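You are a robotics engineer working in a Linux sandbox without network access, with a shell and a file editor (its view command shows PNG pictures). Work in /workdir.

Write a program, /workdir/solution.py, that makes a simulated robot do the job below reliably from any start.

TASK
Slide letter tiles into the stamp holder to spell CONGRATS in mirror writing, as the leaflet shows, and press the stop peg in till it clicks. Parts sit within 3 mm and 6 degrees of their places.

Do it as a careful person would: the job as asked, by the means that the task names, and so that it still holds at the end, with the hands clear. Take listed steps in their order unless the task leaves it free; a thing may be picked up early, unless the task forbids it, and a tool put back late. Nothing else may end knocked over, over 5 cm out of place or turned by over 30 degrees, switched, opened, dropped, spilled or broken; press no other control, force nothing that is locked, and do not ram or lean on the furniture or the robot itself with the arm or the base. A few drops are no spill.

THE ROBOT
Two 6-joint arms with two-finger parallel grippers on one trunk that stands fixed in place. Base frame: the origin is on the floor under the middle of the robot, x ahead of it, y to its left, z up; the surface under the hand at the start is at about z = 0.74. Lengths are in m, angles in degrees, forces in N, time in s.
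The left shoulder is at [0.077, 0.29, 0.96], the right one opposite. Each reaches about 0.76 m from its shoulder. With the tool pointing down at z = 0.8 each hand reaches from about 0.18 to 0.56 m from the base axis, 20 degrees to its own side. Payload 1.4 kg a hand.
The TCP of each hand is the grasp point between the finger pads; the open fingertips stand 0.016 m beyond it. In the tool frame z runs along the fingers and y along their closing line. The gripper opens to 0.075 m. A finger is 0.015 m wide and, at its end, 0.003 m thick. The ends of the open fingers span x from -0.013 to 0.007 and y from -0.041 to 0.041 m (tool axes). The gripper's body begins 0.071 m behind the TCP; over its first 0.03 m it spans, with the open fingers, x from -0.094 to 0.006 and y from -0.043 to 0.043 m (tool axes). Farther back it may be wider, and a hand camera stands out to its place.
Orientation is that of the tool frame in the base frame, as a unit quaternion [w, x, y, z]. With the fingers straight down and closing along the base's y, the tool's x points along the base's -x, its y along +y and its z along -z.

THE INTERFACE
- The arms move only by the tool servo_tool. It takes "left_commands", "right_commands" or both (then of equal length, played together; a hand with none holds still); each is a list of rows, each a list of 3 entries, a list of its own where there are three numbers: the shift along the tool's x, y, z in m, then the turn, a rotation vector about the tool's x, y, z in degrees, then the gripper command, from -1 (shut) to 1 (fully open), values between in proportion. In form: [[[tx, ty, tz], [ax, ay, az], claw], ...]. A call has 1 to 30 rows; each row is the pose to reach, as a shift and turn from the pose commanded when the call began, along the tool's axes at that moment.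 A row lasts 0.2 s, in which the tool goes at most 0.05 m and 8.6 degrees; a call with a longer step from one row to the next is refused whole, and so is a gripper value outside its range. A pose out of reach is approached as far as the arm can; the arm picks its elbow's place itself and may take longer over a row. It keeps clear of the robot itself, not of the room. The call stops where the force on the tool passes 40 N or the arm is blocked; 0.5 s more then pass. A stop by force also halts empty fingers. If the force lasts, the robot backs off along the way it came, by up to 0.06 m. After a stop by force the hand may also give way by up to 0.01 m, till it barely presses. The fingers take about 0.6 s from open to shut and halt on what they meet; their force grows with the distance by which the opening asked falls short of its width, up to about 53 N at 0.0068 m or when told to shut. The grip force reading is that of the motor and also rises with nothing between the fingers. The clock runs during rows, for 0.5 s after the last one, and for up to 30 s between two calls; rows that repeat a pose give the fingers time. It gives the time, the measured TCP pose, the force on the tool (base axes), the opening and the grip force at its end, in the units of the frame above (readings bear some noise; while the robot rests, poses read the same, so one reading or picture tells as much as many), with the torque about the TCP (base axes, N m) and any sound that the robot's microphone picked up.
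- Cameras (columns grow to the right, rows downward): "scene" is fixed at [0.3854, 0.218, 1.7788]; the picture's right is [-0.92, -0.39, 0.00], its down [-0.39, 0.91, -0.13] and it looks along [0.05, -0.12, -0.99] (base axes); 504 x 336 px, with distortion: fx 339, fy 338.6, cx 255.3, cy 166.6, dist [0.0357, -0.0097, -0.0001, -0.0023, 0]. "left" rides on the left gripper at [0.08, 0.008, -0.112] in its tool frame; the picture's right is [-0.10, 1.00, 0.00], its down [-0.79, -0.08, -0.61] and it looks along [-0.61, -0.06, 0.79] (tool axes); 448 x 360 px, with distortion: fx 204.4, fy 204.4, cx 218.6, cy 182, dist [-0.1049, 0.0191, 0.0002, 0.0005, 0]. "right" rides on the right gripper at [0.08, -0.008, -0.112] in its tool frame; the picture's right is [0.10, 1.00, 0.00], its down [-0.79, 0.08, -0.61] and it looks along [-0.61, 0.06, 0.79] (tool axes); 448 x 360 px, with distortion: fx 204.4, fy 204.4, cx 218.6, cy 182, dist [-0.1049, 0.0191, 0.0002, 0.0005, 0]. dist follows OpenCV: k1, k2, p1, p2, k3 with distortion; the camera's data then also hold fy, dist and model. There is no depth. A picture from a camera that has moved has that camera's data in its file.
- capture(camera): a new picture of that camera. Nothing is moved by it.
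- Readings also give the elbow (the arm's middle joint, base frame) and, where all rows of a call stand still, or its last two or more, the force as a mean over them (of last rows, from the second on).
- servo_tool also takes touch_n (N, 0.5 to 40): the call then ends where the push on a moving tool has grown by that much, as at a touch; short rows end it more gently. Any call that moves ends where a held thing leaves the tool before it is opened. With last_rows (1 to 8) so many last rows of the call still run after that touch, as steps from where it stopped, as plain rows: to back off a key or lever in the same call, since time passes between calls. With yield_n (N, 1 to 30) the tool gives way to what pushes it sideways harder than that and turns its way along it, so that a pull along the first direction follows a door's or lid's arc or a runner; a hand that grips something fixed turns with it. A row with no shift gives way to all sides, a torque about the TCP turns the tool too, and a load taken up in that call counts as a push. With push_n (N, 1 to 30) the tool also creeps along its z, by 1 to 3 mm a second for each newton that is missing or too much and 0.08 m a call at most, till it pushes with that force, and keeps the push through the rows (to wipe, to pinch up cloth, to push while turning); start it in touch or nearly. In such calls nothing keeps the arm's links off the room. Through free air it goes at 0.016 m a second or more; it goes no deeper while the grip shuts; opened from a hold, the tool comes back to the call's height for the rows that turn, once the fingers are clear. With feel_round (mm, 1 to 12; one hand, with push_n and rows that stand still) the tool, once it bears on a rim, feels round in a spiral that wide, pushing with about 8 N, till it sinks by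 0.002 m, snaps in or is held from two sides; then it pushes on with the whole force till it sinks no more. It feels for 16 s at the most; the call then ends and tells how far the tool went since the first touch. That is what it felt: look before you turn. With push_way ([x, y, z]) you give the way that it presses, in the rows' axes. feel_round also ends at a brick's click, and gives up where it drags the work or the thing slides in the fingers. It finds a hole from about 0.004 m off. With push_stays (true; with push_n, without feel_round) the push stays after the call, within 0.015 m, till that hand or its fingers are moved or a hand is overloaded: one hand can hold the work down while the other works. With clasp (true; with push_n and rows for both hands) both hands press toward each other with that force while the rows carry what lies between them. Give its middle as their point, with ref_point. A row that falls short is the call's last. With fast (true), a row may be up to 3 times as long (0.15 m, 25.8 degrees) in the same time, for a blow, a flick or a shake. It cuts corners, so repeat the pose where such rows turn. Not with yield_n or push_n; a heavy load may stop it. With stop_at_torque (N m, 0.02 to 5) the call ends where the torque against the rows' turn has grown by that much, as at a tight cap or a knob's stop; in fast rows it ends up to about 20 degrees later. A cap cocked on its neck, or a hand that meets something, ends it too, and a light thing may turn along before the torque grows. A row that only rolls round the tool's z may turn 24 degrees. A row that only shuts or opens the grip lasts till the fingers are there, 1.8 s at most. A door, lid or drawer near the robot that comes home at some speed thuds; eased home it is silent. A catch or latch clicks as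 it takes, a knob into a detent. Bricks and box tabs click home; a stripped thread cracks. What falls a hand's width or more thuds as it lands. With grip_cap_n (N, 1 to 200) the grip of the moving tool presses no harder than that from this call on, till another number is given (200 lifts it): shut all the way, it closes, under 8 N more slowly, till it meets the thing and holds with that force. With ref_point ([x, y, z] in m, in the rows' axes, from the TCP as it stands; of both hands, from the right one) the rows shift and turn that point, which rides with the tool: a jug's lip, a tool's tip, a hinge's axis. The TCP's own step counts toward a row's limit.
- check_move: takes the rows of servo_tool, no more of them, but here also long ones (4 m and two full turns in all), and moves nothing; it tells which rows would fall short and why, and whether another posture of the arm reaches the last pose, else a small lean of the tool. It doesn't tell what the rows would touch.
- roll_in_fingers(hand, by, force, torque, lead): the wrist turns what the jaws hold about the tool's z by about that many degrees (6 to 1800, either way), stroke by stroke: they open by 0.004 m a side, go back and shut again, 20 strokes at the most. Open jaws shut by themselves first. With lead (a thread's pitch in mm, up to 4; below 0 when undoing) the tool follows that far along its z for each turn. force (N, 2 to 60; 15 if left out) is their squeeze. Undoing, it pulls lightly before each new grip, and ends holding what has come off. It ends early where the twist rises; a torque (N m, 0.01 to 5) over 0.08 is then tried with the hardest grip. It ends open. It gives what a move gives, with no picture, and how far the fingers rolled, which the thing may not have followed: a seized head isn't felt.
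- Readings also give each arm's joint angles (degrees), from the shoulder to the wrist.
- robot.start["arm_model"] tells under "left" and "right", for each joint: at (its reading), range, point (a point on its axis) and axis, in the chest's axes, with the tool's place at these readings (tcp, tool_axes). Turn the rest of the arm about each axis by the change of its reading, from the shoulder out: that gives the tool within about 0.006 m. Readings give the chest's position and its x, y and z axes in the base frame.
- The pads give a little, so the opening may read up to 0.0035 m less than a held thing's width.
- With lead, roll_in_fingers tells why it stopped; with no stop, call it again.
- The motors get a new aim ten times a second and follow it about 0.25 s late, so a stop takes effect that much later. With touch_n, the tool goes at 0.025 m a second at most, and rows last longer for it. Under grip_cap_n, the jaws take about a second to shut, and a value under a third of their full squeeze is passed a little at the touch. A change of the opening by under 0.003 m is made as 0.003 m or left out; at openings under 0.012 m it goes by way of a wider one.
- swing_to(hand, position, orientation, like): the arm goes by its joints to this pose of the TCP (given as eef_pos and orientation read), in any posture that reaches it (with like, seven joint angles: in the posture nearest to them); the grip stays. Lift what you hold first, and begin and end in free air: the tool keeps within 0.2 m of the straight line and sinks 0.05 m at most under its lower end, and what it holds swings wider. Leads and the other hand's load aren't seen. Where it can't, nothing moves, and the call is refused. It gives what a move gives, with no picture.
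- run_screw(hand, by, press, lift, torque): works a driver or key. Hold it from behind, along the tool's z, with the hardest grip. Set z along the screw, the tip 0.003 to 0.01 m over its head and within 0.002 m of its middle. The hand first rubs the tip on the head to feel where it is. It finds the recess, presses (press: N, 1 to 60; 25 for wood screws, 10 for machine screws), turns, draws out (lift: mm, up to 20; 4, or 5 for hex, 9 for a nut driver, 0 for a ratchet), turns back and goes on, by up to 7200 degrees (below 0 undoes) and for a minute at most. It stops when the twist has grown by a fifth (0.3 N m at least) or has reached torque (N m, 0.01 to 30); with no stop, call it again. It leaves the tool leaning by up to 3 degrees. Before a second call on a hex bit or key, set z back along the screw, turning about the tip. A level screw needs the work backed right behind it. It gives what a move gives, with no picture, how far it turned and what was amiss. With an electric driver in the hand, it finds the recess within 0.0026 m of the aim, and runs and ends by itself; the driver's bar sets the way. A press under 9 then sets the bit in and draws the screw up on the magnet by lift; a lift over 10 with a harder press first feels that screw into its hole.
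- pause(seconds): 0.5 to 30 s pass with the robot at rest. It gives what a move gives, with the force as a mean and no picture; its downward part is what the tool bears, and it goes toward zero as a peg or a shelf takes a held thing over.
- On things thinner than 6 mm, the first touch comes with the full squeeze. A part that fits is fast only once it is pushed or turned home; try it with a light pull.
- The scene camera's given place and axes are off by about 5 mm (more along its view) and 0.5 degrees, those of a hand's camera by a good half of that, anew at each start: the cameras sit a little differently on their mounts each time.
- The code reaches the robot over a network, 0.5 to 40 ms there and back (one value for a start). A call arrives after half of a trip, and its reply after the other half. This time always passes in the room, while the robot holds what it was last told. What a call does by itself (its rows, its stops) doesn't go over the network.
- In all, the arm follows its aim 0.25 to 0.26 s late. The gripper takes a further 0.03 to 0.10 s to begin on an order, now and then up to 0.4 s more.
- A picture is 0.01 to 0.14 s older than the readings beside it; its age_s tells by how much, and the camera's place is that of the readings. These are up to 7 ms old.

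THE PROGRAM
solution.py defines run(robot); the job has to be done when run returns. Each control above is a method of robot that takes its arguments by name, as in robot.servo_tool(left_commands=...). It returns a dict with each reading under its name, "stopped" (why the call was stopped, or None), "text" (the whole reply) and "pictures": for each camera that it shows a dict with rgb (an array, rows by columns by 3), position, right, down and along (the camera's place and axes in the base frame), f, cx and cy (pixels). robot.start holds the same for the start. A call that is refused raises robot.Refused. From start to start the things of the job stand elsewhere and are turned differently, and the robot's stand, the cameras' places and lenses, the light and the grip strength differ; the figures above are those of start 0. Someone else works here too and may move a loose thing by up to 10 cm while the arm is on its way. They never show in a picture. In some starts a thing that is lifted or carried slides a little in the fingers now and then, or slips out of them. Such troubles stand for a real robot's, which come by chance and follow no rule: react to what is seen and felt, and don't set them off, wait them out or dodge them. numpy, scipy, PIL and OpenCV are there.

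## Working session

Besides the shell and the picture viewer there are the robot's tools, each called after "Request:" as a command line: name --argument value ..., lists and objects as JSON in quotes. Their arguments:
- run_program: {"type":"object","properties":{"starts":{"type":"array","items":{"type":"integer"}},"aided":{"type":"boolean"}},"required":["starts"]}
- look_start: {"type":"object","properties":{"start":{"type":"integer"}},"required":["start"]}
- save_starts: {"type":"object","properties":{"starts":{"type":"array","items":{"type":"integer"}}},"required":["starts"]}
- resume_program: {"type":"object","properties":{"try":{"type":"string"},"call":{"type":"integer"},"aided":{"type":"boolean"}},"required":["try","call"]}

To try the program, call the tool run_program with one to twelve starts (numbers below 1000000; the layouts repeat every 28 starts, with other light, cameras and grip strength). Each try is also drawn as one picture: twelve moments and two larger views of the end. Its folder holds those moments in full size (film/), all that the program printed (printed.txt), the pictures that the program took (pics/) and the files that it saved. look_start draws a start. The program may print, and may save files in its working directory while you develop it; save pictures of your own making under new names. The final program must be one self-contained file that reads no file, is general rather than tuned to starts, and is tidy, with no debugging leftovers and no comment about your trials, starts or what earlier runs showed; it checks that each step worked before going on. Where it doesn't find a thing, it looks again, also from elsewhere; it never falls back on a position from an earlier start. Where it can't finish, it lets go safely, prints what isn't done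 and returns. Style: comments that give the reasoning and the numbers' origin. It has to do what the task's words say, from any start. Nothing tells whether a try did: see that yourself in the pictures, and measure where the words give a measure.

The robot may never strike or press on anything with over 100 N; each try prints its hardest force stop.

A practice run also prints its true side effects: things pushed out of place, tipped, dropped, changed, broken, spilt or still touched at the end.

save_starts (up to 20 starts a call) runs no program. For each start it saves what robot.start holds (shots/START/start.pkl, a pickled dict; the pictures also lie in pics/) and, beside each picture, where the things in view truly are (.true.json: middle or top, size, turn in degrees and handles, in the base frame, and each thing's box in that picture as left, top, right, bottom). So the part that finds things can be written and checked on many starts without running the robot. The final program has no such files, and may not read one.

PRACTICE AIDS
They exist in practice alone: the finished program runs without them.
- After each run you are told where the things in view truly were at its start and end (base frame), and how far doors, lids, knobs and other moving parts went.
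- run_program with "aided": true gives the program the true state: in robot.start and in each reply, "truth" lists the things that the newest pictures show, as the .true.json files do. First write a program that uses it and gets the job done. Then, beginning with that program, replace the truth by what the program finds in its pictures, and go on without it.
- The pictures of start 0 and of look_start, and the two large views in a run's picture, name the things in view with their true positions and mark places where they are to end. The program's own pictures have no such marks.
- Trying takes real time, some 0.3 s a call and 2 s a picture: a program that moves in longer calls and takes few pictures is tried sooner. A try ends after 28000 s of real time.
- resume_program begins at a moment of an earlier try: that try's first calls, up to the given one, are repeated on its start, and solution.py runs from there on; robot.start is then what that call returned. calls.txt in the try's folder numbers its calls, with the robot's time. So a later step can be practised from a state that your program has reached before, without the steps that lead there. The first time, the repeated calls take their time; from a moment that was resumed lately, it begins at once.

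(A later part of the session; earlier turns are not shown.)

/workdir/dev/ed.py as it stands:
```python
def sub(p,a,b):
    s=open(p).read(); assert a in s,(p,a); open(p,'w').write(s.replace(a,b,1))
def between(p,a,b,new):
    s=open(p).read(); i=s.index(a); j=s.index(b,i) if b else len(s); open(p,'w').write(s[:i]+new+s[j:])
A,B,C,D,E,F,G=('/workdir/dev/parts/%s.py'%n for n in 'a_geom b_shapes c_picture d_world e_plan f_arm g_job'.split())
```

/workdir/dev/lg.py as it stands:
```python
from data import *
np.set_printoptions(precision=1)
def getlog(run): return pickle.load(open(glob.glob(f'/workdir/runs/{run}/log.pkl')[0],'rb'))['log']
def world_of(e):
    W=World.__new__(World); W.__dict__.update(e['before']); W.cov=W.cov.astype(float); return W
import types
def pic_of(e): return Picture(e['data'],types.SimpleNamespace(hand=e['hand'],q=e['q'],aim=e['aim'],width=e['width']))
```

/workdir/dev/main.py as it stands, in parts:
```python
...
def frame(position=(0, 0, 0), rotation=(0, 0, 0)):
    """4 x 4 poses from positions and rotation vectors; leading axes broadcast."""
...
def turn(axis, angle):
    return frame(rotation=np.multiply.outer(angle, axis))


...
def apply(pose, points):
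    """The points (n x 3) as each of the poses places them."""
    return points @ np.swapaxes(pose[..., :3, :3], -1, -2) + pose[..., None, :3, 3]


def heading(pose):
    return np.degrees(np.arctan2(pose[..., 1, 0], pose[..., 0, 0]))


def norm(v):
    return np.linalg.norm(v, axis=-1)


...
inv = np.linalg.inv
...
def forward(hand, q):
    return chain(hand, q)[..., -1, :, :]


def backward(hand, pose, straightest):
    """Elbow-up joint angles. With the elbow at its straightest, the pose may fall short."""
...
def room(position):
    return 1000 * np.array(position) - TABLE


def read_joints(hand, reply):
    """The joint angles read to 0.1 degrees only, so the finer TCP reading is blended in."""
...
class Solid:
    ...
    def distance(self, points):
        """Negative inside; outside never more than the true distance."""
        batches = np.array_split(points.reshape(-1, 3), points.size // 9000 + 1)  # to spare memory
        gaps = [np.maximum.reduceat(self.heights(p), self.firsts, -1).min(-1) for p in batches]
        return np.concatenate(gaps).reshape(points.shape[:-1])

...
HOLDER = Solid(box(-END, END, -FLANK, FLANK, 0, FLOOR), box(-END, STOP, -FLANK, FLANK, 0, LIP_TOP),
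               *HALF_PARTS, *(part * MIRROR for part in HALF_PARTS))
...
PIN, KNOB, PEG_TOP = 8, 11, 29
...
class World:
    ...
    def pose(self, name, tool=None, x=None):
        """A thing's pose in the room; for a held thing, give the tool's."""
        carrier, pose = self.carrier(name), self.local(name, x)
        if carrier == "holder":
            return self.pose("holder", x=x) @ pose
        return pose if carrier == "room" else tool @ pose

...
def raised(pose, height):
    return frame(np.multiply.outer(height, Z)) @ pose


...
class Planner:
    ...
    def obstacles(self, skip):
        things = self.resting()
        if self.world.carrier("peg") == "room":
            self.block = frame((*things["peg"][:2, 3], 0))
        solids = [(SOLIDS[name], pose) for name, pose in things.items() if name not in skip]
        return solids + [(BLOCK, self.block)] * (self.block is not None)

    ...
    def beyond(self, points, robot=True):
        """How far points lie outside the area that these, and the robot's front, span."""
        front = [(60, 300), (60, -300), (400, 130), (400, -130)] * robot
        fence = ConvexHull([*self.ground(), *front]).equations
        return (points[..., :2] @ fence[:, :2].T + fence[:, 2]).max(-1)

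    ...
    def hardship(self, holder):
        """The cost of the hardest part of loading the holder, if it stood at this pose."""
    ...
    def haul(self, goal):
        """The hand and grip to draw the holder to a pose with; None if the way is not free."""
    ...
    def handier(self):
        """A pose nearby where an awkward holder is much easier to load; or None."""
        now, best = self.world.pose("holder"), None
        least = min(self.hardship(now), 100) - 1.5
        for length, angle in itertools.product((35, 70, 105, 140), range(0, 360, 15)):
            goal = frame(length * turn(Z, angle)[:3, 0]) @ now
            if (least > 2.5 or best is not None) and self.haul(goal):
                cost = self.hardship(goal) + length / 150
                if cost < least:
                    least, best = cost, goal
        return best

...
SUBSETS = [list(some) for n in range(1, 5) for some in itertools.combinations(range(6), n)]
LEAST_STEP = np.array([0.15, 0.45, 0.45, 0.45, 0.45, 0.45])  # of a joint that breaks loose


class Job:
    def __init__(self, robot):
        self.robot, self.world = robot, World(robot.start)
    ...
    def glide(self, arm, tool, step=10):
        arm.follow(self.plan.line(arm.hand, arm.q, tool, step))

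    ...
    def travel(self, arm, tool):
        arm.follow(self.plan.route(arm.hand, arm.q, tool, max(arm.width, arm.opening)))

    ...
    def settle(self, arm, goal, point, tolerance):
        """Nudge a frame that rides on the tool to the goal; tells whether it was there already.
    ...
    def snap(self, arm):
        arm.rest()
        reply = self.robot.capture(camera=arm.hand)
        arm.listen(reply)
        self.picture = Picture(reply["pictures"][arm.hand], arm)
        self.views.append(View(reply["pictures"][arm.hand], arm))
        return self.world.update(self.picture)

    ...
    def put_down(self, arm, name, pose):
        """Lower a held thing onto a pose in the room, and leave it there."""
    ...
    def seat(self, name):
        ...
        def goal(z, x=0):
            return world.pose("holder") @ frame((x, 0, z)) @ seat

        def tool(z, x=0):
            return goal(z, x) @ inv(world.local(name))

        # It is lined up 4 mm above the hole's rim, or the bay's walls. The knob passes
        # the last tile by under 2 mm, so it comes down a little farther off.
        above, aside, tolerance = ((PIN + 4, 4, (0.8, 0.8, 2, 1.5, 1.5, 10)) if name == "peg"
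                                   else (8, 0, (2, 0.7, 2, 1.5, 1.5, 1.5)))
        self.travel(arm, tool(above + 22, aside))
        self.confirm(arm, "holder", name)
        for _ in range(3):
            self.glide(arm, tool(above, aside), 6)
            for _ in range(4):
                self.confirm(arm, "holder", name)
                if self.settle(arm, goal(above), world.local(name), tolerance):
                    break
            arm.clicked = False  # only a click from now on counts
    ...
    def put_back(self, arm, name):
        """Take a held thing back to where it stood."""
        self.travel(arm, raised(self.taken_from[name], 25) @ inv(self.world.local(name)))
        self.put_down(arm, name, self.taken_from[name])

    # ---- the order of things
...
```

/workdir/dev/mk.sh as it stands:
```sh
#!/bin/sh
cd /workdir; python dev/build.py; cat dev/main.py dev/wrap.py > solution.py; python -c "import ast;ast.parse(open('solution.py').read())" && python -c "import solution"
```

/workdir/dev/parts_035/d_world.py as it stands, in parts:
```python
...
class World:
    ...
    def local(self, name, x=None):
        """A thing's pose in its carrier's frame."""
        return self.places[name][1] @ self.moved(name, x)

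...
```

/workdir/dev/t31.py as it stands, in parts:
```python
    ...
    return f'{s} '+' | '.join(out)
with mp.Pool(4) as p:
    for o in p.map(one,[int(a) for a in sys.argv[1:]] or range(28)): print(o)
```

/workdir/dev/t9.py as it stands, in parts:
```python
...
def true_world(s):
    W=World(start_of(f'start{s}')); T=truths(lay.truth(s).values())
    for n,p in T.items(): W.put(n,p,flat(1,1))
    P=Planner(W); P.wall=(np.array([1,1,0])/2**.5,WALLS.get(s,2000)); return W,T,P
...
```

```bash
cd /workdir/dev && cat t50.py; python t50.py 035_start91 442 454 | cut -c1-220; python t50.py 035_start91 523 532 | cut -c1-220; python t31.py 7 1 9 12
```

```text
from lg import *
run,a,b=sys.argv[1],int(sys.argv[2]),int(sys.argv[3])
cmd=None
for e in getlog(run):
    if e['n']>b: break
    if e['kind']=='snap': hand=e['hand']; cmd=forward(hand,e['aim']); continue
    if e['kind']=='servo_tool' and cmd is not None and hand+'_commands' in e['kw']:
        row=e['kw'][hand+'_commands'][-1]; cmd=cmd@frame(np.array(row[0])*1e3,row[1])
        if e['n']>=a:
            r=e['reply']; q=read_joints(hand,r); aim=backward(hand,cmd,0); T=forward(hand,q)
            J=jacobian(hand,q,np.eye(4)); F=np.array(r[hand+'_contact_force']); M=np.array(r[hand+'_wrist_torque'])
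            tau=-(np.degrees(F@(T[:3,:3]@J[:3]))/1e3+M@(T[:3,:3]@J[3:]))
            print(e['n'],'d',aim-q,'K d',(aim-q)*STIFFNESS,'tau',tau,'lead',(cmd-T)[:3,3],'F',F)
442 d [ 0.2  0.4  2.2 -1.  -0.2 -0.3] K d [ 0.3  0.5  3.1 -0.2 -0.  -0.1] tau [-0.2  4.4  3.3  1.7 -0.  -0. ] lead [ -5.    5.  -15.8] F [ 5.6 -1.8  5.8]
446 d [ 0.5  0.6 -0.8  1.6 -0.2  0.7] K d [ 0.7  0.9 -1.1  0.3 -0.   0.1] tau [ 0.2 -0.4 -0.4 -0.2 -0.1  0.1] lead [-1.9  7.6 -5. ] F [-1.2  0.1 -0.5]
447 d [ 0.4  0.   0.8  0.4 -0.3  0.8] K d [ 0.6  0.   1.1  0.1 -0.1  0.1] tau [ 0.4  1.8  1.8  1.4 -0.1  0. ] lead [-2.1  7.4 -5.8] F [ 5.3 -2.7  1.4]
448 d [ 0.4  0.4  1.  -0.5 -0.2  0.6] K d [ 0.6  0.5  1.4 -0.1 -0.   0.1] tau [ 0.2  0.2  0.2  0.2 -0.1  0.1] lead [-0.7  6.5 -9.5] F [ 0.6 -0.7  0.1]
449 d [ 0.3 -0.2 -0.5 -0.4 -0.3 -0.6] K d [ 0.4 -0.3 -0.7 -0.1 -0.1 -0.1] tau [ 0.3 -0.8 -1.  -0.8 -0.1 -0. ] lead [5.4 2.3 6.1] F [-3.4  0.9 -0.3]
450 d [ 0.3  0.4 -0.3  0.9 -0.2 -0.7] K d [ 0.5  0.5 -0.4  0.2 -0.  -0.1] tau [ 0.1 -0.  -0.4 -0.6 -0.1 -0.1] lead [-1.8  4.7 -3.9] F [-3.4  1.3  0.8]
451 d [ 0.3 -0.6  0.6 -1.2 -0.3 -0.7] K d [ 0.4 -0.8  0.9 -0.2 -0.1 -0.1] tau [ 0.1  1.1  1.1  0.9 -0.  -0.1] lead [4.7 2.3 4.5] F [ 3.5 -1.5  0.7]
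452 d [ 0.3  0.4 -2.3  1.6 -0.3 -0.7] K d [ 0.4  0.6 -3.2  0.3 -0.1 -0.1] tau [-0.2 -0.9 -1.3 -1.3  0.   0. ] lead [2.6 2.6 6.5] F [-5.5  2.6  0. ]
453 d [ 0.4 -0.5  1.4 -1.1  1.   0.7] K d [ 0.5 -0.7  1.9 -0.2  0.2  0.1] tau [ 0.1  3.4  2.9  1.8  0.  -0. ] lead [ 0.7  1.6 -0.8] F [ 6.  -2.6  3.8]
524 d [-0.1  1.  -0.4  0.   1.2  0.7] K d [-0.2  1.4 -0.6  0.   0.2  0.1] tau [-0.6  0.5  0.5  0.4  0.2 -0. ] lead [-3.8 -2.4 -5.6] F [ 1.9 -0.7  0.4]
525 d [-0.4 -1.5 -0.4 -0.   1.1 -0.5] K d [-0.6 -2.1 -0.5 -0.   0.2 -0.1] tau [-1.6  0.9  1.8  2.   0.4 -0.4] lead [-1.8 -8.1 16.5] F [ 7.5 -4.8 -0.8]
526 d [-0.4 -1.  -1.   1.   1.1 -0.4] K d [-0.6 -1.4 -1.4  0.2  0.2 -0.1] tau [-0.2 -0.6 -0.7 -0.5  0.2  0.1] lead [-3.5 -5.9 14.4] F [-1.3  2.3 -0.6]
527 d [ 0.   1.3 -0.4 -0.4 -0.8  0.3] K d [ 0.   1.8 -0.6 -0.1 -0.1  0. ] tau [ 0.3  0.1 -0.6 -1.  -0.2  0.2] lead [  1.    2.2 -10.7] F [-3.   2.8  1.9]
530 d [-0.   1.5 -0.9  0.5 -0.9  0.3] K d [-0.   2.1 -1.2  0.1 -0.2  0.1] tau [ 1.1 -1.4 -2.1 -2.  -0.2  0.4] lead [ -0.4   3.8 -10.7] F [-6.9  5.5  0.4]
531 d [-0.5  1.3 -0.1 -0.3 -1.1  0.3] K d [-0.8  1.8 -0.2 -0.1 -0.2  0. ] tau [ 0.8 -1.  -1.8 -1.8 -0.1  0.3] lead [ -3.5   1.  -11.9] F [-6.   5.4  1. ]
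7 Hinf | DRAW [-61.  35.] H5.1 6s | S push l 0,45,15 c4.6 look el78 d181 dq91 | R via | C push l 0,45,15 c4.6 look el60 d181 dq67 | peg l  yaw -0 tilt 40 cost 1.0 gap 4.7 7s | back [True, True, True]
1 H1.2 | peg r  yaw 180 tilt -5 cost 1.2 gap 3.9 7s
9 H0.7 | A via | peg r  yaw 180 tilt 5 cost 0.9 gap 5.2 7s
12 H3.7 | S push l 135,0,15 c2.4 look el77 d181 dq24 | A via | peg r  yaw -180 tilt -5 cost 1.3 gap 3.9 6s
```

```bash
cd /workdir/dev && cat > t55.py <<'E'
from t9 import *
np.set_printoptions(precision=1,suppress=True,linewidth=200)
W,T,P=true_world(int(sys.argv[1]))
now=W.pose('holder'); print(now[:2,3],heading(now),{n:p[:2,3].round().tolist() for n,p in T.items()})
for angle in range(120,271,15):
    row=[]
    for length in (35,70,105,140,175):
        goal=frame(length*turn(Z,angle)[:3,0])@now
        skip=['holder']
        others=np.vstack([apply(pose, solid.corners) for solid, pose in P.obstacles(skip)])
        way = frame(np.linspace(0, (goal - now)[:3, 3], 9)[1:]) @ now
        corners=apply(goal,HOLDER.corners)
        why='o' if HOLDER.distance(apply(inv(way), others)).min() < 6 else 'b' if P.beyond(corners).max()>20 else 'B' if P.beyond(corners,False).max()>60 else '+' if P.haul(goal) else 'r'
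        row.append('%s %4.1f'%(why,P.hardship(goal)))
    print(angle,' | '.join(row))
E
python t55.py 7; ls /workdir/runs/035_start91 /workdir/runs/035_start91/film
```

```text
[627.  96.] -31.0 {'holder': [627.0, 96.0], 'S': [464.0, -39.0], 'T': [271.0, -117.0], 'A': [533.0, -14.0], 'R': [227.0, -25.0], 'G': [395.0, 113.0], 'N': [382.0, -114.0], 'O': [390.0, -213.0], 'C': [283.0, -54.0], 'peg': [278.0, -275.0], 'E': [516.0, 42.0], 'Y': [332.0, -240.0]}
120 b  inf | b  6.5 | b  inf | b  inf | b  inf
135 +  inf | b  5.3 | b  4.9 | b  3.6 | b  inf
150 +  inf | +  5.1 | b  4.8 | b  2.4 | b  2.4
165 +  inf | +  5.1 | B  4.8 | B  2.5 | B  1.8
180 +  inf | +  5.6 | o  3.1 | o  1.9 | o  1.6
195 +  inf | +  5.2 | o  2.8 | o  1.7 | o  1.7
210 +  inf | o  5.4 | o  4.5 | o  2.7 | o  2.4
225 +  inf | o  7.2 | o  5.5 | o  5.1 | o  6.0
240 +  inf | o  inf | o  inf | o  inf | o  inf
255 b  inf | o  inf | o  inf | o  inf | o  inf
270 b  inf | o  inf | o  inf | o  inf | o  inf
/workdir/runs/035_start91:
calls.txt
film
film.png
log.pkl
pics
printed.txt
solution.py
trace.txt

/workdir/runs/035_start91/film:
00_0s.png
01_60s.png
02_133s.png
03_213s.png
04_339s.png
05_522s.png
06_801s.png
07_991s.png
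08_1219s.png
09_1502s.png
10_1850s.png
11_2202s.png
```

View /workdir/runs/035_start91/film/00_0s.png

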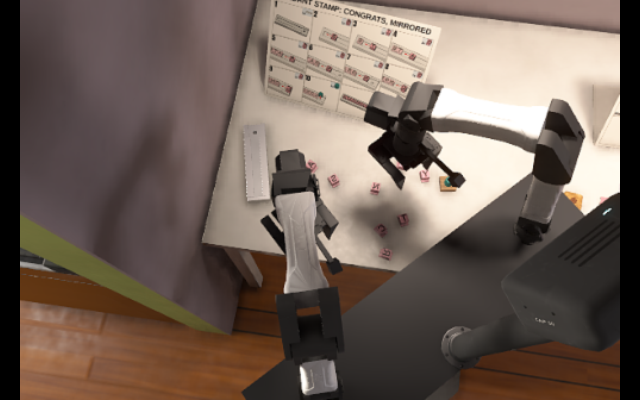

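```bash
cd /workdir/dev && sed -e 's/range(120,271,15)/range(145,206,5)/; s/(35,70,105,140,175)/(60,70,80,90,100,110,120)/' t55.py > t56.py && python t56.py 7
```

```text
[627.  96.] -31.0 {'holder': [627.0, 96.0], 'S': [464.0, -39.0], 'T': [271.0, -117.0], 'A': [533.0, -14.0], 'R': [227.0, -25.0], 'G': [395.0, 113.0], 'N': [382.0, -114.0], 'O': [390.0, -213.0], 'C': [283.0, -54.0], 'peg': [278.0, -275.0], 'E': [516.0, 42.0], 'Y': [332.0, -240.0]}
145 b  5.9 | b  5.1 | b  4.9 | b  4.8 | b  4.8 | b  4.9 | b  3.1
150 +  5.8 | +  5.1 | b  4.9 | b  4.8 | b  4.8 | b  4.9 | b  3.0
155 +  5.7 | +  5.1 | +  4.9 | B  4.8 | B  4.8 | b  4.5 | b  3.0
160 +  5.8 | +  5.1 | +  4.9 | B  4.8 | B  4.8 | B  4.5 | B  3.0
165 +  5.9 | +  5.1 | +  4.9 | +  4.8 | B  4.8 | B  4.6 | B  3.2
170 +  6.1 | +  5.3 | +  5.0 | +  4.9 | +  4.8 | B  3.6 | B  3.0
175 +  6.5 | +  5.4 | +  5.1 | +  4.9 | +  4.3 | +  3.1 | o  2.7
180 +  7.1 | +  5.6 | +  5.1 | +  4.9 | +  3.5 | o  2.9 | o  2.6
185 +  7.2 | +  5.6 | +  5.0 | o  4.8 | o  3.2 | o  2.7 | o  2.6
190 +  6.9 | +  5.3 | o  4.9 | o  4.2 | o  3.0 | o  2.7 | o  2.5
195 +  6.2 | +  5.2 | o  4.8 | o  3.8 | o  3.0 | o  2.7 | o  2.5
200 +  5.8 | o  5.2 | o  4.8 | o  3.7 | o  3.1 | o  2.9 | o  2.6
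205 +  5.7 | o  5.3 | o  5.0 | o  4.0 | o  3.3 | o  3.0 | o  2.8
```

```bash
cd /workdir/dev && cat lg.py | head -20; cat > t57.py <<'E'
from lg import *
import glob
rows=[]
for run in sorted(glob.glob('/workdir/runs/035_start*')):
    log=[e for e in getlog(run.split('/')[-1]) if e['kind']!='snap']
    for i,(a,b) in enumerate(zip(log,log[1:])):
        if a['kind']=='servo_tool' and b['kind']=='pause':
            h='left' if 'left_commands' in a['kw'] else 'right'
            n=len(a['kw'][h+'_commands'])
            k=i+1
            while k+1<len(log) and log[k+1]['kind']=='pause': k+=1
            q=read_joints(h,a['reply']); d=room(log[k]['reply'][h+'_eef_pos'])-room(a['reply'][h+'_eef_pos'])
            rows.append((n==5,q[2],q[1],norm(d),k-i))
r=np.array(rows,float)
for nud in (1,0):
  for lo,hi in ((20,35),(35,45),(45,55),(55,70),(70,90),(90,170)):
    m=(r[:,0]==nud)&(r[:,1]>=lo)&(r[:,1]<hi)
    if m.any(): print('nudge' if nud else 'other',lo,hi,m.sum(),np.percentile(r[m,3],[50,80,95,100]).round(1),r[m,4].mean().round(1))
E
python t57.py
```

```text
from data import *
np.set_printoptions(precision=1)
def getlog(run): return pickle.load(open(glob.glob(f'/workdir/runs/{run}/log.pkl')[0],'rb'))['log']
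def world_of(e):
    W=World.__new__(World); W.__dict__.update(e['before']); W.cov=W.cov.astype(float); return W
import types
def pic_of(e): return Picture(e['data'],types.SimpleNamespace(hand=e['hand'],q=e['q'],aim=e['aim'],width=e['width']))
nudge 20 35 12 [0.1 0.2 1.6 2.8] 1.2
nudge 35 45 24 [0.2 0.3 2.  2.2] 1.2
nudge 45 55 27 [0.2 0.3 1.3 1.5] 1.2
nudge 55 70 24 [0.2 0.2 0.6 1.2] 1.1
nudge 70 90 38 [0.2 0.3 0.4 2. ] 1.1
nudge 90 170 12 [0.1 0.2 0.6 1. ] 1.1
other 20 35 21 [0.1 0.2 0.4 2.5] 1.2
other 35 45 55 [0.2 0.3 2.1 7.9] 1.2
other 45 55 97 [0.2 0.3 0.8 1.6] 1.1
other 55 70 122 [0.2 0.3 0.5 2.4] 1.2
other 70 90 225 [0.2 0.3 0.7 4.1] 1.2
other 90 170 207 [0.2 0.3 0.7 1.6] 1.1
```

```bash
cd /workdir/dev && cat > t58.py <<'E'
from lg import *
import glob
rows=[]
for run in sorted(glob.glob('/workdir/runs/035_start*')+glob.glob('/workdir/runs/030_start*')):
    if not glob.glob(run+'/log.pkl'): continue
    cmd=None
    for e in getlog(run.split('/')[-1]):
        if e['kind']=='snap': hand=e['hand']; cmd=forward(hand,e['aim']); q=e['q']; continue
        if e['kind']=='swing_to' or cmd is None: cmd=None; continue
        if e['kind']=='servo_tool' and hand+'_commands' in e['kw']:
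            R=e['kw'][hand+'_commands']; A=np.array([backward(hand,cmd@frame(np.array(r[0])*1e3,r[1]),0) for r in R]); a0=backward(hand,cmd,0)
            cmd=cmd@frame(np.array(R[-1][0])*1e3,R[-1][1]); q1=read_joints(hand,e['reply'])
            if len(R)==5 and not e['reply']['stopped'] and np.abs(A[4]-A[3]).max()<1e-3 and np.abs(A[1]-A[0]-A[2]+A[1]).max()<0.01:
                step=(A[3]-A[0])/0.75; step[np.abs(step)<0.03]=0
                rows.append((q,step,q1-q,a0-q,A[4]-q1))
            q=q1
            if e['reply']['stopped']: cmd=None
r=np.array(rows); print(len(r)); np.save('t58.npy',r)
for j in (1,2,3):
  for lo,hi in ((20,35),(35,45),(45,60),(60,90),(90,170)):
    m=(r[:,0,2]>=lo)&(r[:,0,2]<hi); mv=m&(r[:,1,j]!=0); st=m&(r[:,1,j]==0)
    over=(r[mv,2,j]-r[mv,1,j])*np.sign(r[mv,1,j])
    print('joint',j,lo,hi,mv.sum(),'step %.2f over mean %.2f sd %.2f | lag %.2f sd %.2f| idle %d sd %.2f'%(np.abs(r[mv,1,j]).mean(),over.mean(),over.std(),(r[mv,4,j]*np.sign(r[mv,1,j])).mean(),(r[mv,4,j]*np.sign(r[mv,1,j])).std(),st.sum(),r[st,2,j].std()))
E
python t58.py
```

```text
1089
joint 1 20 35 9 step 0.78 over mean -0.23 sd 0.49 | lag 2.72 sd 0.91| idle 147 sd 0.67
joint 1 35 45 23 step 0.62 over mean -0.23 sd 0.30 | lag 2.45 sd 0.50| idle 178 sd 0.42
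joint 1 45 60 29 step 0.49 over mean -0.04 sd 0.25 | lag 2.06 sd 0.42| idle 232 sd 0.18
joint 1 60 90 66 step 0.52 over mean -0.05 sd 0.20 | lag 1.89 sd 0.35| idle 260 sd 0.13
joint 1 90 170 16 step 1.22 over mean -0.04 sd 0.28 | lag 1.35 sd 0.44| idle 104 sd 0.11
joint 2 20 35 78 step 1.43 over mean -0.15 sd 1.40 | lag 0.92 sd 1.51| idle 78 sd 1.19
joint 2 35 45 111 step 1.17 over mean 0.19 sd 0.88 | lag 0.57 sd 0.72| idle 90 sd 0.58
joint 2 45 60 130 step 0.75 over mean -0.15 sd 0.55 | lag 1.17 sd 0.71| idle 131 sd 0.39
joint 2 60 90 50 step 0.67 over mean -0.01 sd 0.32 | lag 0.89 sd 0.32| idle 276 sd 0.19
joint 2 90 170 20 step 1.77 over mean -0.03 sd 0.27 | lag 0.87 sd 0.31| idle 100 sd 0.14
joint 3 20 35 124 step 2.89 over mean -2.34 sd 2.18 | lag 3.60 sd 2.49| idle 32 sd 0.47
joint 3 35 45 144 step 0.96 over mean 0.00 sd 0.61 | lag 0.94 sd 0.55| idle 57 sd 0.46
joint 3 45 60 116 step 0.69 over mean -0.03 sd 0.39 | lag 1.02 sd 0.40| idle 145 sd 0.36
joint 3 60 90 119 step 0.72 over mean 0.05 sd 0.30 | lag 0.80 sd 0.30| idle 207 sd 0.22
joint 3 90 170 61 step 0.79 over mean -0.06 sd 0.26 | lag 0.99 sd 0.27| idle 59 sd 0.19
```

```bash
cd /workdir/dev && python - <<'E'
from ed import *
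sub(E,'itertools.product((35, 70, 105, 140), range(0, 360, 15))','itertools.product(range(30, 141, 10), range(0, 360, 5))')
E
sh mk.sh; rm -f /workdir/trace.txt; sed -i 's/mp.Pool(4)/mp.Pool(2)/' t31.py; time python t31.py | cut -c1-250
```

```text
0 H0.4 | S via | T via | R via | O via | peg l  yaw -0 tilt 25 cost 0.8 gap 6.0 3s
1 H1.2 | peg r  yaw 180 tilt -5 cost 1.2 gap 3.9 4s
2 H0.4 | G via | peg r  yaw -180 tilt 5 cost 0.9 gap 5.2 5s
3 H1.6 | S push l 345,15,-30 c1.4 look el56 d177 dq23 | peg r  yaw 0 tilt 20 cost 0.8 gap 6.0 3s
4 H0.7 | T via | peg r  yaw 180 tilt 15 cost 1.1 gap 4.4 4s
5 H0.7 | peg l  yaw 0 tilt 0 cost 1.6 gap 4.8 6s
6 H0.9 | S drag l [-32. -90.] tilt41 blindFalse ok | R via | peg l  yaw 180 tilt 15 cost 1.0 gap 4.4 5s
7 Hinf | DRAW [-110.   10.] H3.1 22s | S push r 15,30,30 c2.3 look el55 d181 dq36 | R via | C push r 15,30,30 c2.3 look el55 d181 dq40 | peg l  yaw -0 tilt 35 cost 0.8 gap 5.4 24s | back [True, True, True]
8 H1.2 | G drag r [65. 69.] tilt30 blindTrue ok | peg l  yaw 180 tilt 0 cost 1.1 gap 4.6 5s
9 H0.7 | A via | peg r  yaw 180 tilt 5 cost 0.9 gap 5.2 4s
10 H0.3 | S via | G via | peg r  yaw -0 tilt 0 cost 1.2 gap 4.8 4s
11 H0.9 | S drag l [-93. -17.] tilt51 blindFalse ok | peg l  yaw -0 tilt 15 cost 1.0 gap 5.8 4s
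12 H3.7 | S push l 135,0,15 c2.4 look el77 d181 dq24 | A via | peg r  yaw -180 tilt -5 cost 1.3 gap 3.9 3s
13 H0.9 | T via | A via | R via | C via | peg r  yaw -0 tilt 0 cost 1.2 gap 4.8 3s
14 H0.4 | peg r  yaw 180 tilt 0 cost 1.1 gap 4.6 4s
15 H0.6 | G via | O drag l [-80. -51.] tilt40 blindFalse ok | peg r  yaw 180 tilt 10 cost 0.8 gap 5.6 5s
16 H0.8 | S drag l [-79. -52.] tilt51 blindFalse ok | G via | peg r  yaw 180 tilt 15 cost 1.1 gap 4.4 4s
17 H0.8 | peg r  yaw -180 tilt 10 cost 0.8 gap 5.6 3s
18 H0.5 | R via | G drag r [25. -1.] tilt30 blindTrue AGAIN | C via | peg l  yaw -0 tilt -10 cost 1.4 gap 3.9 4s
19 H0.5 | peg r  yaw 180 tilt 0 cost 1.1 gap 4.6 3s
20 H0.6 | S drag l [-94. -15.] tilt51 blindFalse ok | peg l  yaw 180 tilt 15 cost 1.2 gap 4.4 4s
21 H1.1 | R drag l [-88. -35.] tilt53 blindFalse ok | C drag l [-82. -48.] tilt40 blindFalse ok | peg r  yaw 180 tilt 10 cost 0.8 gap 5.6 5s
22 H8.6 | DRAW [-77. -21.] H0.7 26s | S via | A via | R via | N via | peg l  yaw -0 tilt 0 cost 1.3 gap 4.8 27s | back [True, True, True]
23 H0.5 | A via | peg r  yaw 180 tilt 15 cost 1.1 gap 4.4 3s
24 H0.7 | peg r  yaw 180 tilt 15 cost 1.1 gap 4.4 4s
25 H0.5 | peg r  yaw 180 tilt 10 cost 0.8 gap 5.6 3s
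26 H0.6 | peg r  yaw 180 tilt 0 cost 1.1 gap 4.6 4s
27 H0.7 | peg r  yaw 180 tilt 15 cost 1.1 gap 4.4 4s
real	1m28.014s
user	2m26.707s
sys	0m0.331s
```

```bash
cd /workdir/dev && python - <<'E'
from ed import *
sub(G,'''        """Take a held thing back to where it stood."""
        self.travel(arm, raised(self.taken_from[name], 25) @ inv(self.world.local(name)))
        self.put_down(arm, name, self.taken_from[name])
''','''        """Take a held thing back to where it stood, closely enough for the peg's pin."""
        world, pose = self.world, self.taken_from[name]
        self.travel(arm, raised(pose, 30) @ inv(world.local(name)))
        self.snap(arm)
        self.glide(arm, raised(pose, PIN + 4) @ inv(world.local(name)), 6)
        self.settle(arm, raised(pose, PIN + 4), world.local(name), PEG_TOLERANCE)
        self.put_down(arm, name, pose)
''')
sub(G,'''        above, aside, tolerance = ((PIN + 4, 4, (0.8, 0.8, 2, 1.5, 1.5, 10)) if name == "peg"
                                   else (8, 0, (2, 0.7, 2, 1.5, 1.5, 1.5)))
''','''        above, aside, tolerance = ((PIN + 4, 4, PEG_TOLERANCE) if name == "peg"
                                   else (8, 0, TILE_TOLERANCE))
''')
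sub(G,'''# of a joint that breaks loose
''','''# of a joint that breaks loose
# How closely a thing is lined up over its seat (x, y, z and the turns about them): half
# of the play that the pin has in its hole, or a tile's foot between the bay's walls.
PEG_TOLERANCE, TILE_TOLERANCE = (0.8, 0.8, 2, 1.5, 1.5, 10), (2, 0.7, 2, 1.5, 1.5, 1.5)
''')
E
sh mk.sh; rm -f /workdir/trace.txt; cat parts/d_world.py
```

```text
# ------------------------------------------------------------- what is believed true

# How an arm's true pose differs from its readings: the usual value and the spread
# of each part, from fits to pictures taken over the whole workspace.
ARM_ERRORS = {
    "base": ((0, 0, 0, 0, -0.6, 0), (10, 3, 3, 0.3, 0.4, 0.3)),  # the arm's foot, moved and tipped
    "offset": ((0, 0, 0, 0, 0, 0), (1, 3, 3, 3, 2.5, 3)),  # the joints' zeros
    "sag": ((0, 0.045, 0.04, 0.5, 0.8, 0), (0, 0.04, 0.08, 0.3, 0.4, 0)),  # degrees per N m borne
    "play": ((0.19, 0.08, 0.06, 0.07, 0.11, 0.08), (0.08,) * 6),  # the link trails its motor
    "mount": ((0, 0, 0, 0, 0, 0), (3, 3, 3, 0.4, 0.4, 0.4)),  # the camera on the hand
    "swell": ((0, -0.4, 0, 0, 0, 0), (0.1, 0.3, 0, 0, 0, 0)),  # px by which pink and teal spread
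    "rest": ((0, 0, 0, 0, 0, 0), (0.08, 0.1, 0.12, 0.15, 0.15, 0.15)),  # holds only nearby
}
# A joint stops this far short of its command (measured on slow steps).
FRICTION = np.array([0.3, 1.4, 1.1, 0.75, 0.75, 0.9])
# Where a thing truly is, 0.7 or more of its edges are found, or 0.55 in deep shadow or
# from low down. To be found among many trial poses takes more than to be seen again.
SEEN, FOUND = 0.5, 0.58


def flat(shift, angle):
    """The spread of a thing that lies flat on something."""
    return np.array([shift, shift, 0, 0, 0, angle], float)


class World:
    """An iterated Kalman filter over both arms' errors and all things' poses.

    A thing's pose is its last stated place, in its carrier's frame (the room, the holder
    or a hand), times a small correction that is part of the state.
    """

    def __init__(self, start):
        keys = [*itertools.product(SIDE, ARM_ERRORS), *SOLIDS]
        self.slot = {key: slice(6 * i, 6 * i + 6) for i, key in enumerate(keys)}
        self.x = np.zeros(6 * len(keys))
        self.cov = np.zeros((len(self.x),) * 2)
        self.mounts, self.last_view, self.places = {}, {}, {}
        for hand in SIDE:
            for part, (usual, spread) in ARM_ERRORS.items():
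                self.x[self.slot[hand, part]] = usual
                self.loosen((hand, part), spread)
            data = start["pictures"][hand]
            axes = Rotation.from_matrix(np.transpose([data["right"], data["down"], data["along"]]))
            camera = frame(room(data["position"]), axes.as_rotvec(degrees=True))
            self.mounts[hand] = inv(forward(hand, read_joints(hand, start))) @ camera

    def loosen(self, key, spread):
        """Add doubt: six spreads, or rows of six that each are one way of erring."""
        ways = np.diag(spread) if np.ndim(spread) == 1 else spread
        self.cov[self.slot[key], self.slot[key]] += ways.T @ ways

    def put(self, name, pose, spread, carrier="room"):
        """State a thing's place anew and forget what was known of it."""
        self.places[name] = carrier, pose
        self.x[self.slot[name]] = self.cov[self.slot[name]] = self.cov[:, self.slot[name]] = 0
        self.loosen(name, spread)

    def shake(self, name, shift, angle):
        """Allow that a thing has slid and turned: on what it lies on, or between the jaws."""
        if self.carrier(name) not in SIDE:
            return self.loosen(name, flat(shift, angle))
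        # Along the line of sight only its size would tell, and that misleads by 2 mm;
        # so it is taken to slide mostly across that line.
        back = inv(self.local(name))
        normal, sight = back[:3, 1], unit((back @ self.lens(self.carrier(name)))[:3, 3] - PINCH)
        across = unit(np.cross(normal, sight))
        shifts = (shift * across, shift / 5 * np.cross(normal, across),
                  np.radians(angle) * np.cross(PINCH, normal))
        return self.loosen(name, np.hstack([shifts, np.outer((0, 0, angle), normal)]))

    def touch(self, name, hand, q, aim, height):
        """Learn from a held thing's resting at a height; this tells how far off it is."""
        def lowest(x):
            pose = self.pose(name, self.tool(hand, q, aim, x), x)
            return apply(pose, SOLIDS[name].corners)[..., 2].min(-1) - 0.3

        slope = (lowest(self.x + 1e-3 * np.eye(len(self.x))) - lowest(self.x)) / 1e-3
        gain = self.cov @ slope / (slope @ self.cov @ slope + 0.5**2)
        self.x += gain * (height - lowest(self.x))
        self.cov -= np.outer(gain, slope @ self.cov)

    def loaded(self):
        return [name for name in self.places if self.carrier(name) == "holder"]

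    def held(self, hand):
        return next((name for name in self.places if self.carrier(name) == hand), None)

    def carrier(self, name):
        return self.places[name][0] if name in self.places else None

    def moved(self, key, x=None):
        x = (self.x if x is None else x)[..., self.slot[key]]
        return frame(x[..., :3], x[..., 3:])

    def local(self, name, x=None):
        """A thing's pose in its carrier's frame."""
        return self.places[name][1] @ self.moved(name, x)

    def pose(self, name, tool=None, x=None):
        """A thing's pose in the room; for a held thing, give the tool's."""
        carrier, pose = self.carrier(name), self.local(name, x)
        if carrier == "holder":
            return self.pose("holder", x=x) @ pose
        return pose if carrier == "room" else tool @ pose

    def bias(self, hand, q, trail, x):
        """True minus read joint angles; trail (-1 to 1) is the side the play lies on."""
        offset, sag, play, rest = (x[..., self.slot[hand, part]]
                                   for part in ("offset", "sag", "play", "rest"))
        return offset + sag * load(q) + play * trail + rest

    def base(self, hand, x=None):
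        return frame(shoulder(hand)) @ self.moved((hand, "base"), x) @ frame(-shoulder(hand))

    def tool(self, hand, q, aim=None, x=None):
        """The tool's true pose when the joints read q and are commanded to aim."""
        trail = 0 if aim is None else np.clip((q - aim) / FRICTION, -1, 1)
        true = q + self.bias(hand, q, trail, self.x if x is None else x)
        return self.base(hand, x) @ forward(hand, true)

    def joints(self, hand, tool):
        """What the joints read when the tool truly has this pose."""
        offset = self.x[self.slot[hand, "offset"]]
        true = backward(hand, inv(self.base(hand)) @ tool, LOW[2] + max(offset[2], -4))
        return true - self.bias(hand, true - offset, 0, self.x)

    def lens(self, hand, x=None):
        """The camera's pose in the tool's frame."""
        return self.mounts[hand] @ self.moved((hand, "mount"), x)

    def camera(self, picture):
        return self.tool(picture.hand, picture.q, picture.aim) @ self.lens(picture.hand)

    def in_camera(self, picture, x):
        """The poses of all things in the camera's frame, for one state or many."""
        tool = self.tool(picture.hand, picture.q, picture.aim, x)
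        back = inv(tool @ self.lens(picture.hand, x))
        return {name: back @ self.pose(name, tool, x) for name in self.places
                if self.carrier(name) in ("room", "holder", picture.hand)}

    def linearise(self, picture, points):
        """For each thing's points: their pixels, and how these change with the state."""
        free = np.flatnonzero(self.cov.diagonal())
        states = np.vstack([self.x, self.x + 1e-3 * np.eye(len(self.x))[free]])
        poses = self.in_camera(picture, states)
        result = {}
        for name, some in points.items():
            pixels = picture.project(apply(poses[name], some))
            slopes = np.zeros(pixels.shape[1:] + self.x.shape)
            slopes[..., free] = np.moveaxis(pixels[1:] - pixels[0], 0, -1) / 1e-3
            result[name] = pixels[0], slopes
        return result

    def fit(self, picture, prior, marks, noise):
        """Move the state to suit the marks; gives the new covariance.

        A thing's marks are points of it, directions in the picture, the pixels found for
        them, which count only along those directions, and which swell each is subject to.
        Neighbouring marks err alike, so those of one thing weigh no more than ten together.
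        """
        gain, swell = np.eye(len(prior)), self.slot[picture.hand, "swell"]
        if not marks:
            self.x = prior.copy()
        for _ in range(3 if marks else 0):
            rows, misses, weights = [], [], []
            linear = self.linearise(picture, {name: m[0] for name, m in marks.items()})
            for name, (pixels, slopes) in linear.items():
                _, normals, found, swells = marks[name]
                rows.append(np.einsum("na,nak->nk", normals, slopes))
                rows[-1][:, swell] = swells
                misses.append(((found - pixels) * normals).sum(1) - swells @ self.x[swell])
                weights.append(np.full(len(found), min(1, 10 / len(found)) / noise**2))
            rows, misses, weights = map(np.concatenate, (rows, misses, weights))
            wanted, trust = misses + rows @ (self.x - prior), np.ones(len(misses))
            for _ in range(4):  # stray marks lose their weight
                weighted = rows.T * (weights * trust)
                gain = inv(np.eye(len(prior)) + self.cov @ weighted @ rows)
                step = gain @ self.cov @ (weighted @ wanted)
                trust = 1 / (1 + ((wanted - rows @ step) / (1.5 * noise)) ** 2)
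            self.x = prior + step
        cov = gain @ self.cov
        return (cov + cov.T) / 2

    def recognise(self, picture):
        """Read loose tiles and the peg. One that isn't where it was believed is put anew."""
        camera, marks = self.camera(picture), {}
        readings = [picture.read_tile(camera, blob) for blob in picture.blobs("pink")]
        readings += [picture.read_peg(camera, blob) for blob in picture.blobs("teal")]
        # What shows in the slot or in the hand is no loose thing, whatever it reads as.
        screens = [(ROW if name == "holder" else SOLIDS[name], inv(camera @ pose))
                   for name, pose in self.in_camera(picture, self.x).items()
                   if name in ("holder", self.held(picture.hand))]
        for name, pose, _ in sorted(filter(None, readings), key=lambda r: -r[2]):
            ray = np.array([camera[:3, 3], pose[:3, 3] + 9 * Z])
            if (name in marks or self.carrier(name) not in (None, "room")
                    or any(solid.entry(*apply(back, ray)) < 1 for solid, back in screens)):
                continue
            points = level([(10, 0), (0, 10), (-10, 0), (0, -10)], LETTER_Z)
            agrees = name in self.places
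            if agrees:
                period = 1e-3 if name == "peg" else 180 if name in REVERSIBLE else 360
                angle = heading(inv(pose) @ self.pose(name))
                pose = pose @ turn(Z, period * round(angle / period))
                agrees = abs(angle - period * round(angle / period)) < 20
            found = picture.project(apply(inv(camera) @ pose, points))
            if agrees:
                pixels, slopes = self.linearise(picture, {name: points})[name]
                miss, slope = (found - pixels).mean(0), slopes.mean(0)
                # Within 4.5 standard deviations, it is taken not to have been moved.
                agrees = miss @ np.linalg.solve(slope @ self.cov @ slope.T + np.eye(2), miss) < 20
            if not agrees:
                self.put(name, pose, flat(60, 0 if name == "peg" else 20))
            marks[name] = (np.repeat(points, 2, 0), np.tile(np.eye(2), (4, 1)),
                           np.repeat(found, 2, 0), np.zeros((8, 6)))
        return marks

    def entry(self, poses, name, points, other, swell):
        """Where the camera's rays through a thing's points enter another thing."""
        back = inv(poses[other])
        return SOLIDS[other].entry(back[:3, 3], apply(back @ poses[name], points), swell)

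    def unhidden(self, picture, poses, name, points):
        """Which of a thing's points neither the robot nor another thing hides."""
        lens, camera = self.lens(picture.hand), self.camera(picture)
        margin = -0.5 if self.carrier(name) == picture.hand else 3
        keep = picture.shows(apply(poses[name], points))
        keep &= picture.gripper.entry(lens[:3, 3], apply(lens @ poses[name], points), margin) > 1
        keep &= PLATE.entry(camera[:3, 3], apply(camera @ poses[name], points)) > 1
        for other in poses.keys() - {name} if keep.any() else ():
            keep &= self.entry(poses, name, points, other, 1 if name == "holder" else -0.7) > 1
        return keep

    def outline(self, picture, name, poses):
        """A thing's edges that should show, by kind: middles, and spans with it to one side."""
        solid, eye = SOLIDS[name], inv(poses[name])[:3, 3]
        kinds = {{"holder": "metal", "peg": "teal"}.get(name, "pink"): EDGES[name]}
        if name in GLYPHS:
            # Close and from low down, the raised letter's flanks mislead; the top's rim doesn't.
            low = norm(eye) < 170 and eye[2] - TILE_TOP < 0.65 * norm(eye - TILE_TOP * Z)
            kinds.update({"crease": TILE_RIM} if low else {"ink": GLYPH_LINES[name]})
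        for kind, (points, spans) in kinds.items():
            across = unit(np.cross(spans, points - eye))
            outer, inner = (np.isfinite(solid.entry(eye, points + s * across)) for s in (0.2, -0.2))
            sign = np.where(outer, -1, 1)[:, None]
            if kind in ("pink", "teal"):  # colour shows only the silhouette
                keep = outer != inner
            else:
                keep = solid.entry(eye, points, -0.1) > 0.999
                keep &= outer & inner | (kind != "crease")
            points, spans, across = points[keep], (sign * spans)[keep], (sign * across)[keep]
            keep = self.unhidden(picture, poses, name, points)
            if kind == "pink":  # before another tile, the outline does not show
                for other in poses.keys() & GLYPHS.keys() - {name}:
                    keep &= np.isinf(self.entry(poses, name, points + 2 * across, other, 0))
            if keep.any():
                yield kind, points[keep], spans[keep]

    def trace(self, picture, name, poses, reach):
        """Find a thing's edges: its marks, and how many were looked for.

        First the whole outline is shifted, by up to reach px, to where it suits best.
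        """
        offsets = np.arange(-reach - 4, reach + 4.1, STEP)
        found = []
        for kind, points, spans in self.outline(picture, name, poses):
            pixels, a, b = (picture.project(apply(poses[name], points + s * spans))
                            for s in (0, -0.5, 0.5))
            normals = unit(b - a)[:, ::-1] * (1, -1)
            strength = picture.responses(kind, pixels, b - a, normals, offsets)
            swells = np.tile([kind == "pink", kind == "teal", 0, 0, 0, 0], (len(points), 1))
            long = norm(spans) * norm(b - a) > 3
            found.append([v[long] for v in (points, pixels, normals, strength, swells)])
        if sum(len(some[0]) for some in found) < 8:
            return None, 0
        points, pixels, normals, strength, swells = map(np.concatenate, zip(*found))
        n = np.arange(len(points))
        shifts = np.mgrid[-reach:reach + 0.1:0.5, -reach:reach + 0.1:0.5].reshape(2, -1).T
        shifts = shifts[norm(shifts) <= reach]
        samples = np.round((shifts @ normals.T - offsets[0]) / STEP).astype(int)
        weights = 1 / ((normals @ normals.T) ** 4).sum(1)  # each direction counts alike
        votes = np.tanh(strength / 3)[n, samples] @ weights
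        shift = shifts[np.argmax(votes * (1 - 0.15 * (norm(shifts) / (reach + 1)) ** 2))]
        away = offsets - (normals @ shift)[:, None]
        k = np.where(np.abs(away) < 1.8, strength, -np.inf).argmax(1)
        before, peak, after = strength[n, k - 1], strength[n, k], strength[n, k + 1]
        good = (peak > 1) & (peak >= before) & (peak >= after)
        # Edges are found in any clutter, so the colour must suit as well. But of the
        # held peg, little more than its top may show, and the hand's shadow blackens that.
        if name != "holder" and (name != "peg" or self.carrier(name) not in SIDE):
            core = CORE + (PIN + 3) * Z * (name == "peg")
            core = apply(poses[name], core[self.unhidden(picture, poses, name, core)])
            good &= picture.tint(name, picture.project(core) + shift) > 1
        vertex = (after - before) / np.maximum(2 * peak - before - after, 1e-6) / 2  # of a parabola
        pixels = pixels + normals * (offsets[k] + STEP * vertex)[:, None]
        return [v[good] for v in (points, normals, pixels, swells)], len(points)

    def update(self, picture):
        """Learn from a picture. Gives, for each thing in view, the share of its edges found."""
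        hand = picture.hand
        # What is left of an arm's error fades over some 20 degrees of travel or 2 of strain.
        strain = picture.aim - picture.q
        now = np.append(picture.q, 10 * strain * (np.abs(strain) > 2 * FRICTION))
        kept = 0.9 * np.exp(-norm(now - self.last_view.get(hand, now)) / 20)
        self.last_view[hand], rest = now, self.slot[hand, "rest"]
        self.x[rest] *= kept
        self.cov[rest] *= kept
        self.cov[:, rest] *= kept
        self.loosen((hand, "rest"), np.sqrt(1 - kept**2) * np.array(ARM_ERRORS["rest"][1]))

        self.loosen((hand, "swell"), (0.05, 0.15, 0, 0, 0, 0))
        if self.held(hand):  # it may slide; but the grip tells its turn better than a picture
            self.shake(self.held(hand), 0.3, 0.15)

        read = self.recognise(picture)
        prior = self.x.copy()
        cov = self.fit(picture, prior, read, 1.5)
        poses = self.in_camera(picture, self.x)
        near = [name for name, pose in poses.items() if norm(pose[:3, 3]) < 450
                and picture.shows(apply(pose, SOLIDS[name].corners)).any()]
        # Each outline is sought within 2.5 standard deviations of where it is due.
        origins = self.linearise(picture, dict.fromkeys(near, np.zeros((1, 3))))
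        reach = {name: min(2 + round(2.5 * np.sqrt(np.trace(slopes[0] @ cov @ slopes[0].T))), 12)
                 for name, (_, slopes) in origins.items()}
        shares = {}
        for first in (True, False, False):
            marks = {}
            for name in near:
                some, sought = self.trace(picture, name, poses, reach[name] if first else 0)
                if sought:
                    shares[name] = len(some[0]) / sought
                    if shares[name] > SEEN:
                        marks[name] = some
            if marks:
                cov = self.fit(picture, prior, marks, 0.5)
                poses = self.in_camera(picture, self.x)
        self.cov = cov
        return shares

    def try_out(self, name, poses, spread, carrier, pictures):
        """Put a thing at that pose where most of its edges are found; gives their share."""
        shares = []
        for pose in poses:
            self.put(name, pose, spread, carrier)
            traces = [self.trace(p, name, self.in_camera(p, self.x), 3) for p in pictures
                      if p.detail(self.camera(p), self.pose(name)[:3, 3]) > 0.25]
            found = sum(len(marks[0]) for marks, _ in traces if marks)
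            shares.append(found / sum(sought + 5 for _, sought in traces) if found else 0)
        self.put(name, poses[np.argmax(shares)], spread, carrier)
        return max(shares)

    def find_in_holder(self, picture, name):
        """Try a tile out all along the slot, or the peg in its hole; gives the share found."""
        if name == "peg":
            poses = frame([(HOLE, 0, FLOOR - PIN)])
            return self.try_out(name, poses, (0.2, 0.2, 3, 0, 0, 0), "holder", [picture])
        poses = frame(np.outer(np.arange(PLACES[name], END, 3), X) + FLOOR * Z)
        return self.try_out(name, poses, (2, 0.5, 0, 0, 0, 2), "holder", [picture])

    def ground_views(self, pictures, spots, detail):
        """For each picture: which of a grid of spots it shows, and the log brightness's slope."""
        for picture in pictures:
            camera, lens = self.camera(picture), self.lens(picture.hand)
            points = apply(inv(camera), spots)
            seen = picture.shows(points) & (picture.detail(camera, spots) > detail)
            seen[seen] = picture.gripper.entry(lens[:3, 3], apply(lens, points[seen]), 5) > 1
            light = picture.sample(picture.light, picture.project(points))
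            dx, dy = np.gradient(np.log(light + 12))
            yield seen, dx + 1j * dy

    def find_wall(self, pictures, inside):
        """The line beyond these points where the table darkens most: its normal and distance."""
        cell, fall, cover = 6, 0, 1
        spots = np.moveaxis(np.mgrid[0:1000:cell, -700:700:cell, 0:1][..., 0], 0, -1) + 0.0
        for seen, slope in self.ground_views(pictures, spots, 0.08):
            fall, cover = fall - seen * slope / (np.abs(slope) + 0.5), cover + seen
        lines = []
        for out in turn(Z, np.arange(-120, 121))[:, :3, 0]:
            first = (inside @ out[:2]).max()
            steps = np.floor((spots @ out - first) / cell).astype(int)
            near = (steps >= 0) & (steps < 50)
            sums = np.bincount(steps[near], (fall / cover * (out @ (1, -1j, 0))).real[near], 50)
            sums = ndimage.gaussian_filter1d(sums, 1.5)
            lines.append((sums.max(), out, first + cell * (sums.argmax() + 0.5)))
        return max(lines, key=lambda line: line[0])[1:]

    def find_holder(self, pictures):
        """Put the holder where its edges suit the pictures best; gives the share found."""
        cell, half, edges, cover = 2, 60, 0, 2
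        spots = np.moveaxis(np.mgrid[0:900:cell, -600:600:cell, 20:21][..., 0], 0, -1) + 0.0
        for seen, slope in self.ground_views(pictures, spots, 0.25):
            # Squaring makes an edge the same whichever side is the brighter.
            edges, cover = edges + seen * slope**2 / (np.abs(slope)**2 + 0.03**2), cover + seen
        # What lies at another height smears out, and is taken off with the wider blur.
        sharp, smeared = (ndimage.gaussian_filter(edges / cover, sigma) for sigma in (0.8, 4))
        edges = (sharp - smeared).astype(np.complex64)[..., None].view(np.float32)
        points, spans = pieces([line * m for line in HALF_LINES[:3:2] for m in (1, MIRROR)], cell)
        best, yaws = np.full(np.subtract(edges.shape[:2], 2 * half), -np.inf), 0
        for yaw in range(0, 360, 2):
            pattern = np.zeros((2 * half + 1, 2 * half + 1, 1), np.complex64)
            i, j = np.round(apply(turn(Z, yaw), points)[:, :2] / cell + half).astype(int).T
            # The few cross edges count thrice: they tell it from the table's long ones.
            across = unit(spans)[:, :2] @ (1j, -1)
            pattern[i, j, 0] = across**2 * np.exp(2j * np.radians(yaw)) * (1 + 2 * across.real**2)
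            score = cv2.matchTemplate(edges, pattern.view(np.float32), cv2.TM_CCORR)
            best, yaws = np.maximum(best, score), np.where(score > best, yaw, yaws)
        poses = []
        for _ in range(5):
            i, j = np.unravel_index(best.argmax(), best.shape)
            best[max(i - 5, 0):i + 6, max(j - 5, 0):j + 6] = -np.inf
            poses += [frame(spots[i + half, j + half] * (1, 1, 0), (yaws[i, j] + flip) * Z)
                      for flip in (0, 180)]
        return self.try_out("holder", poses, flat(4, 2), "room", pictures)
```

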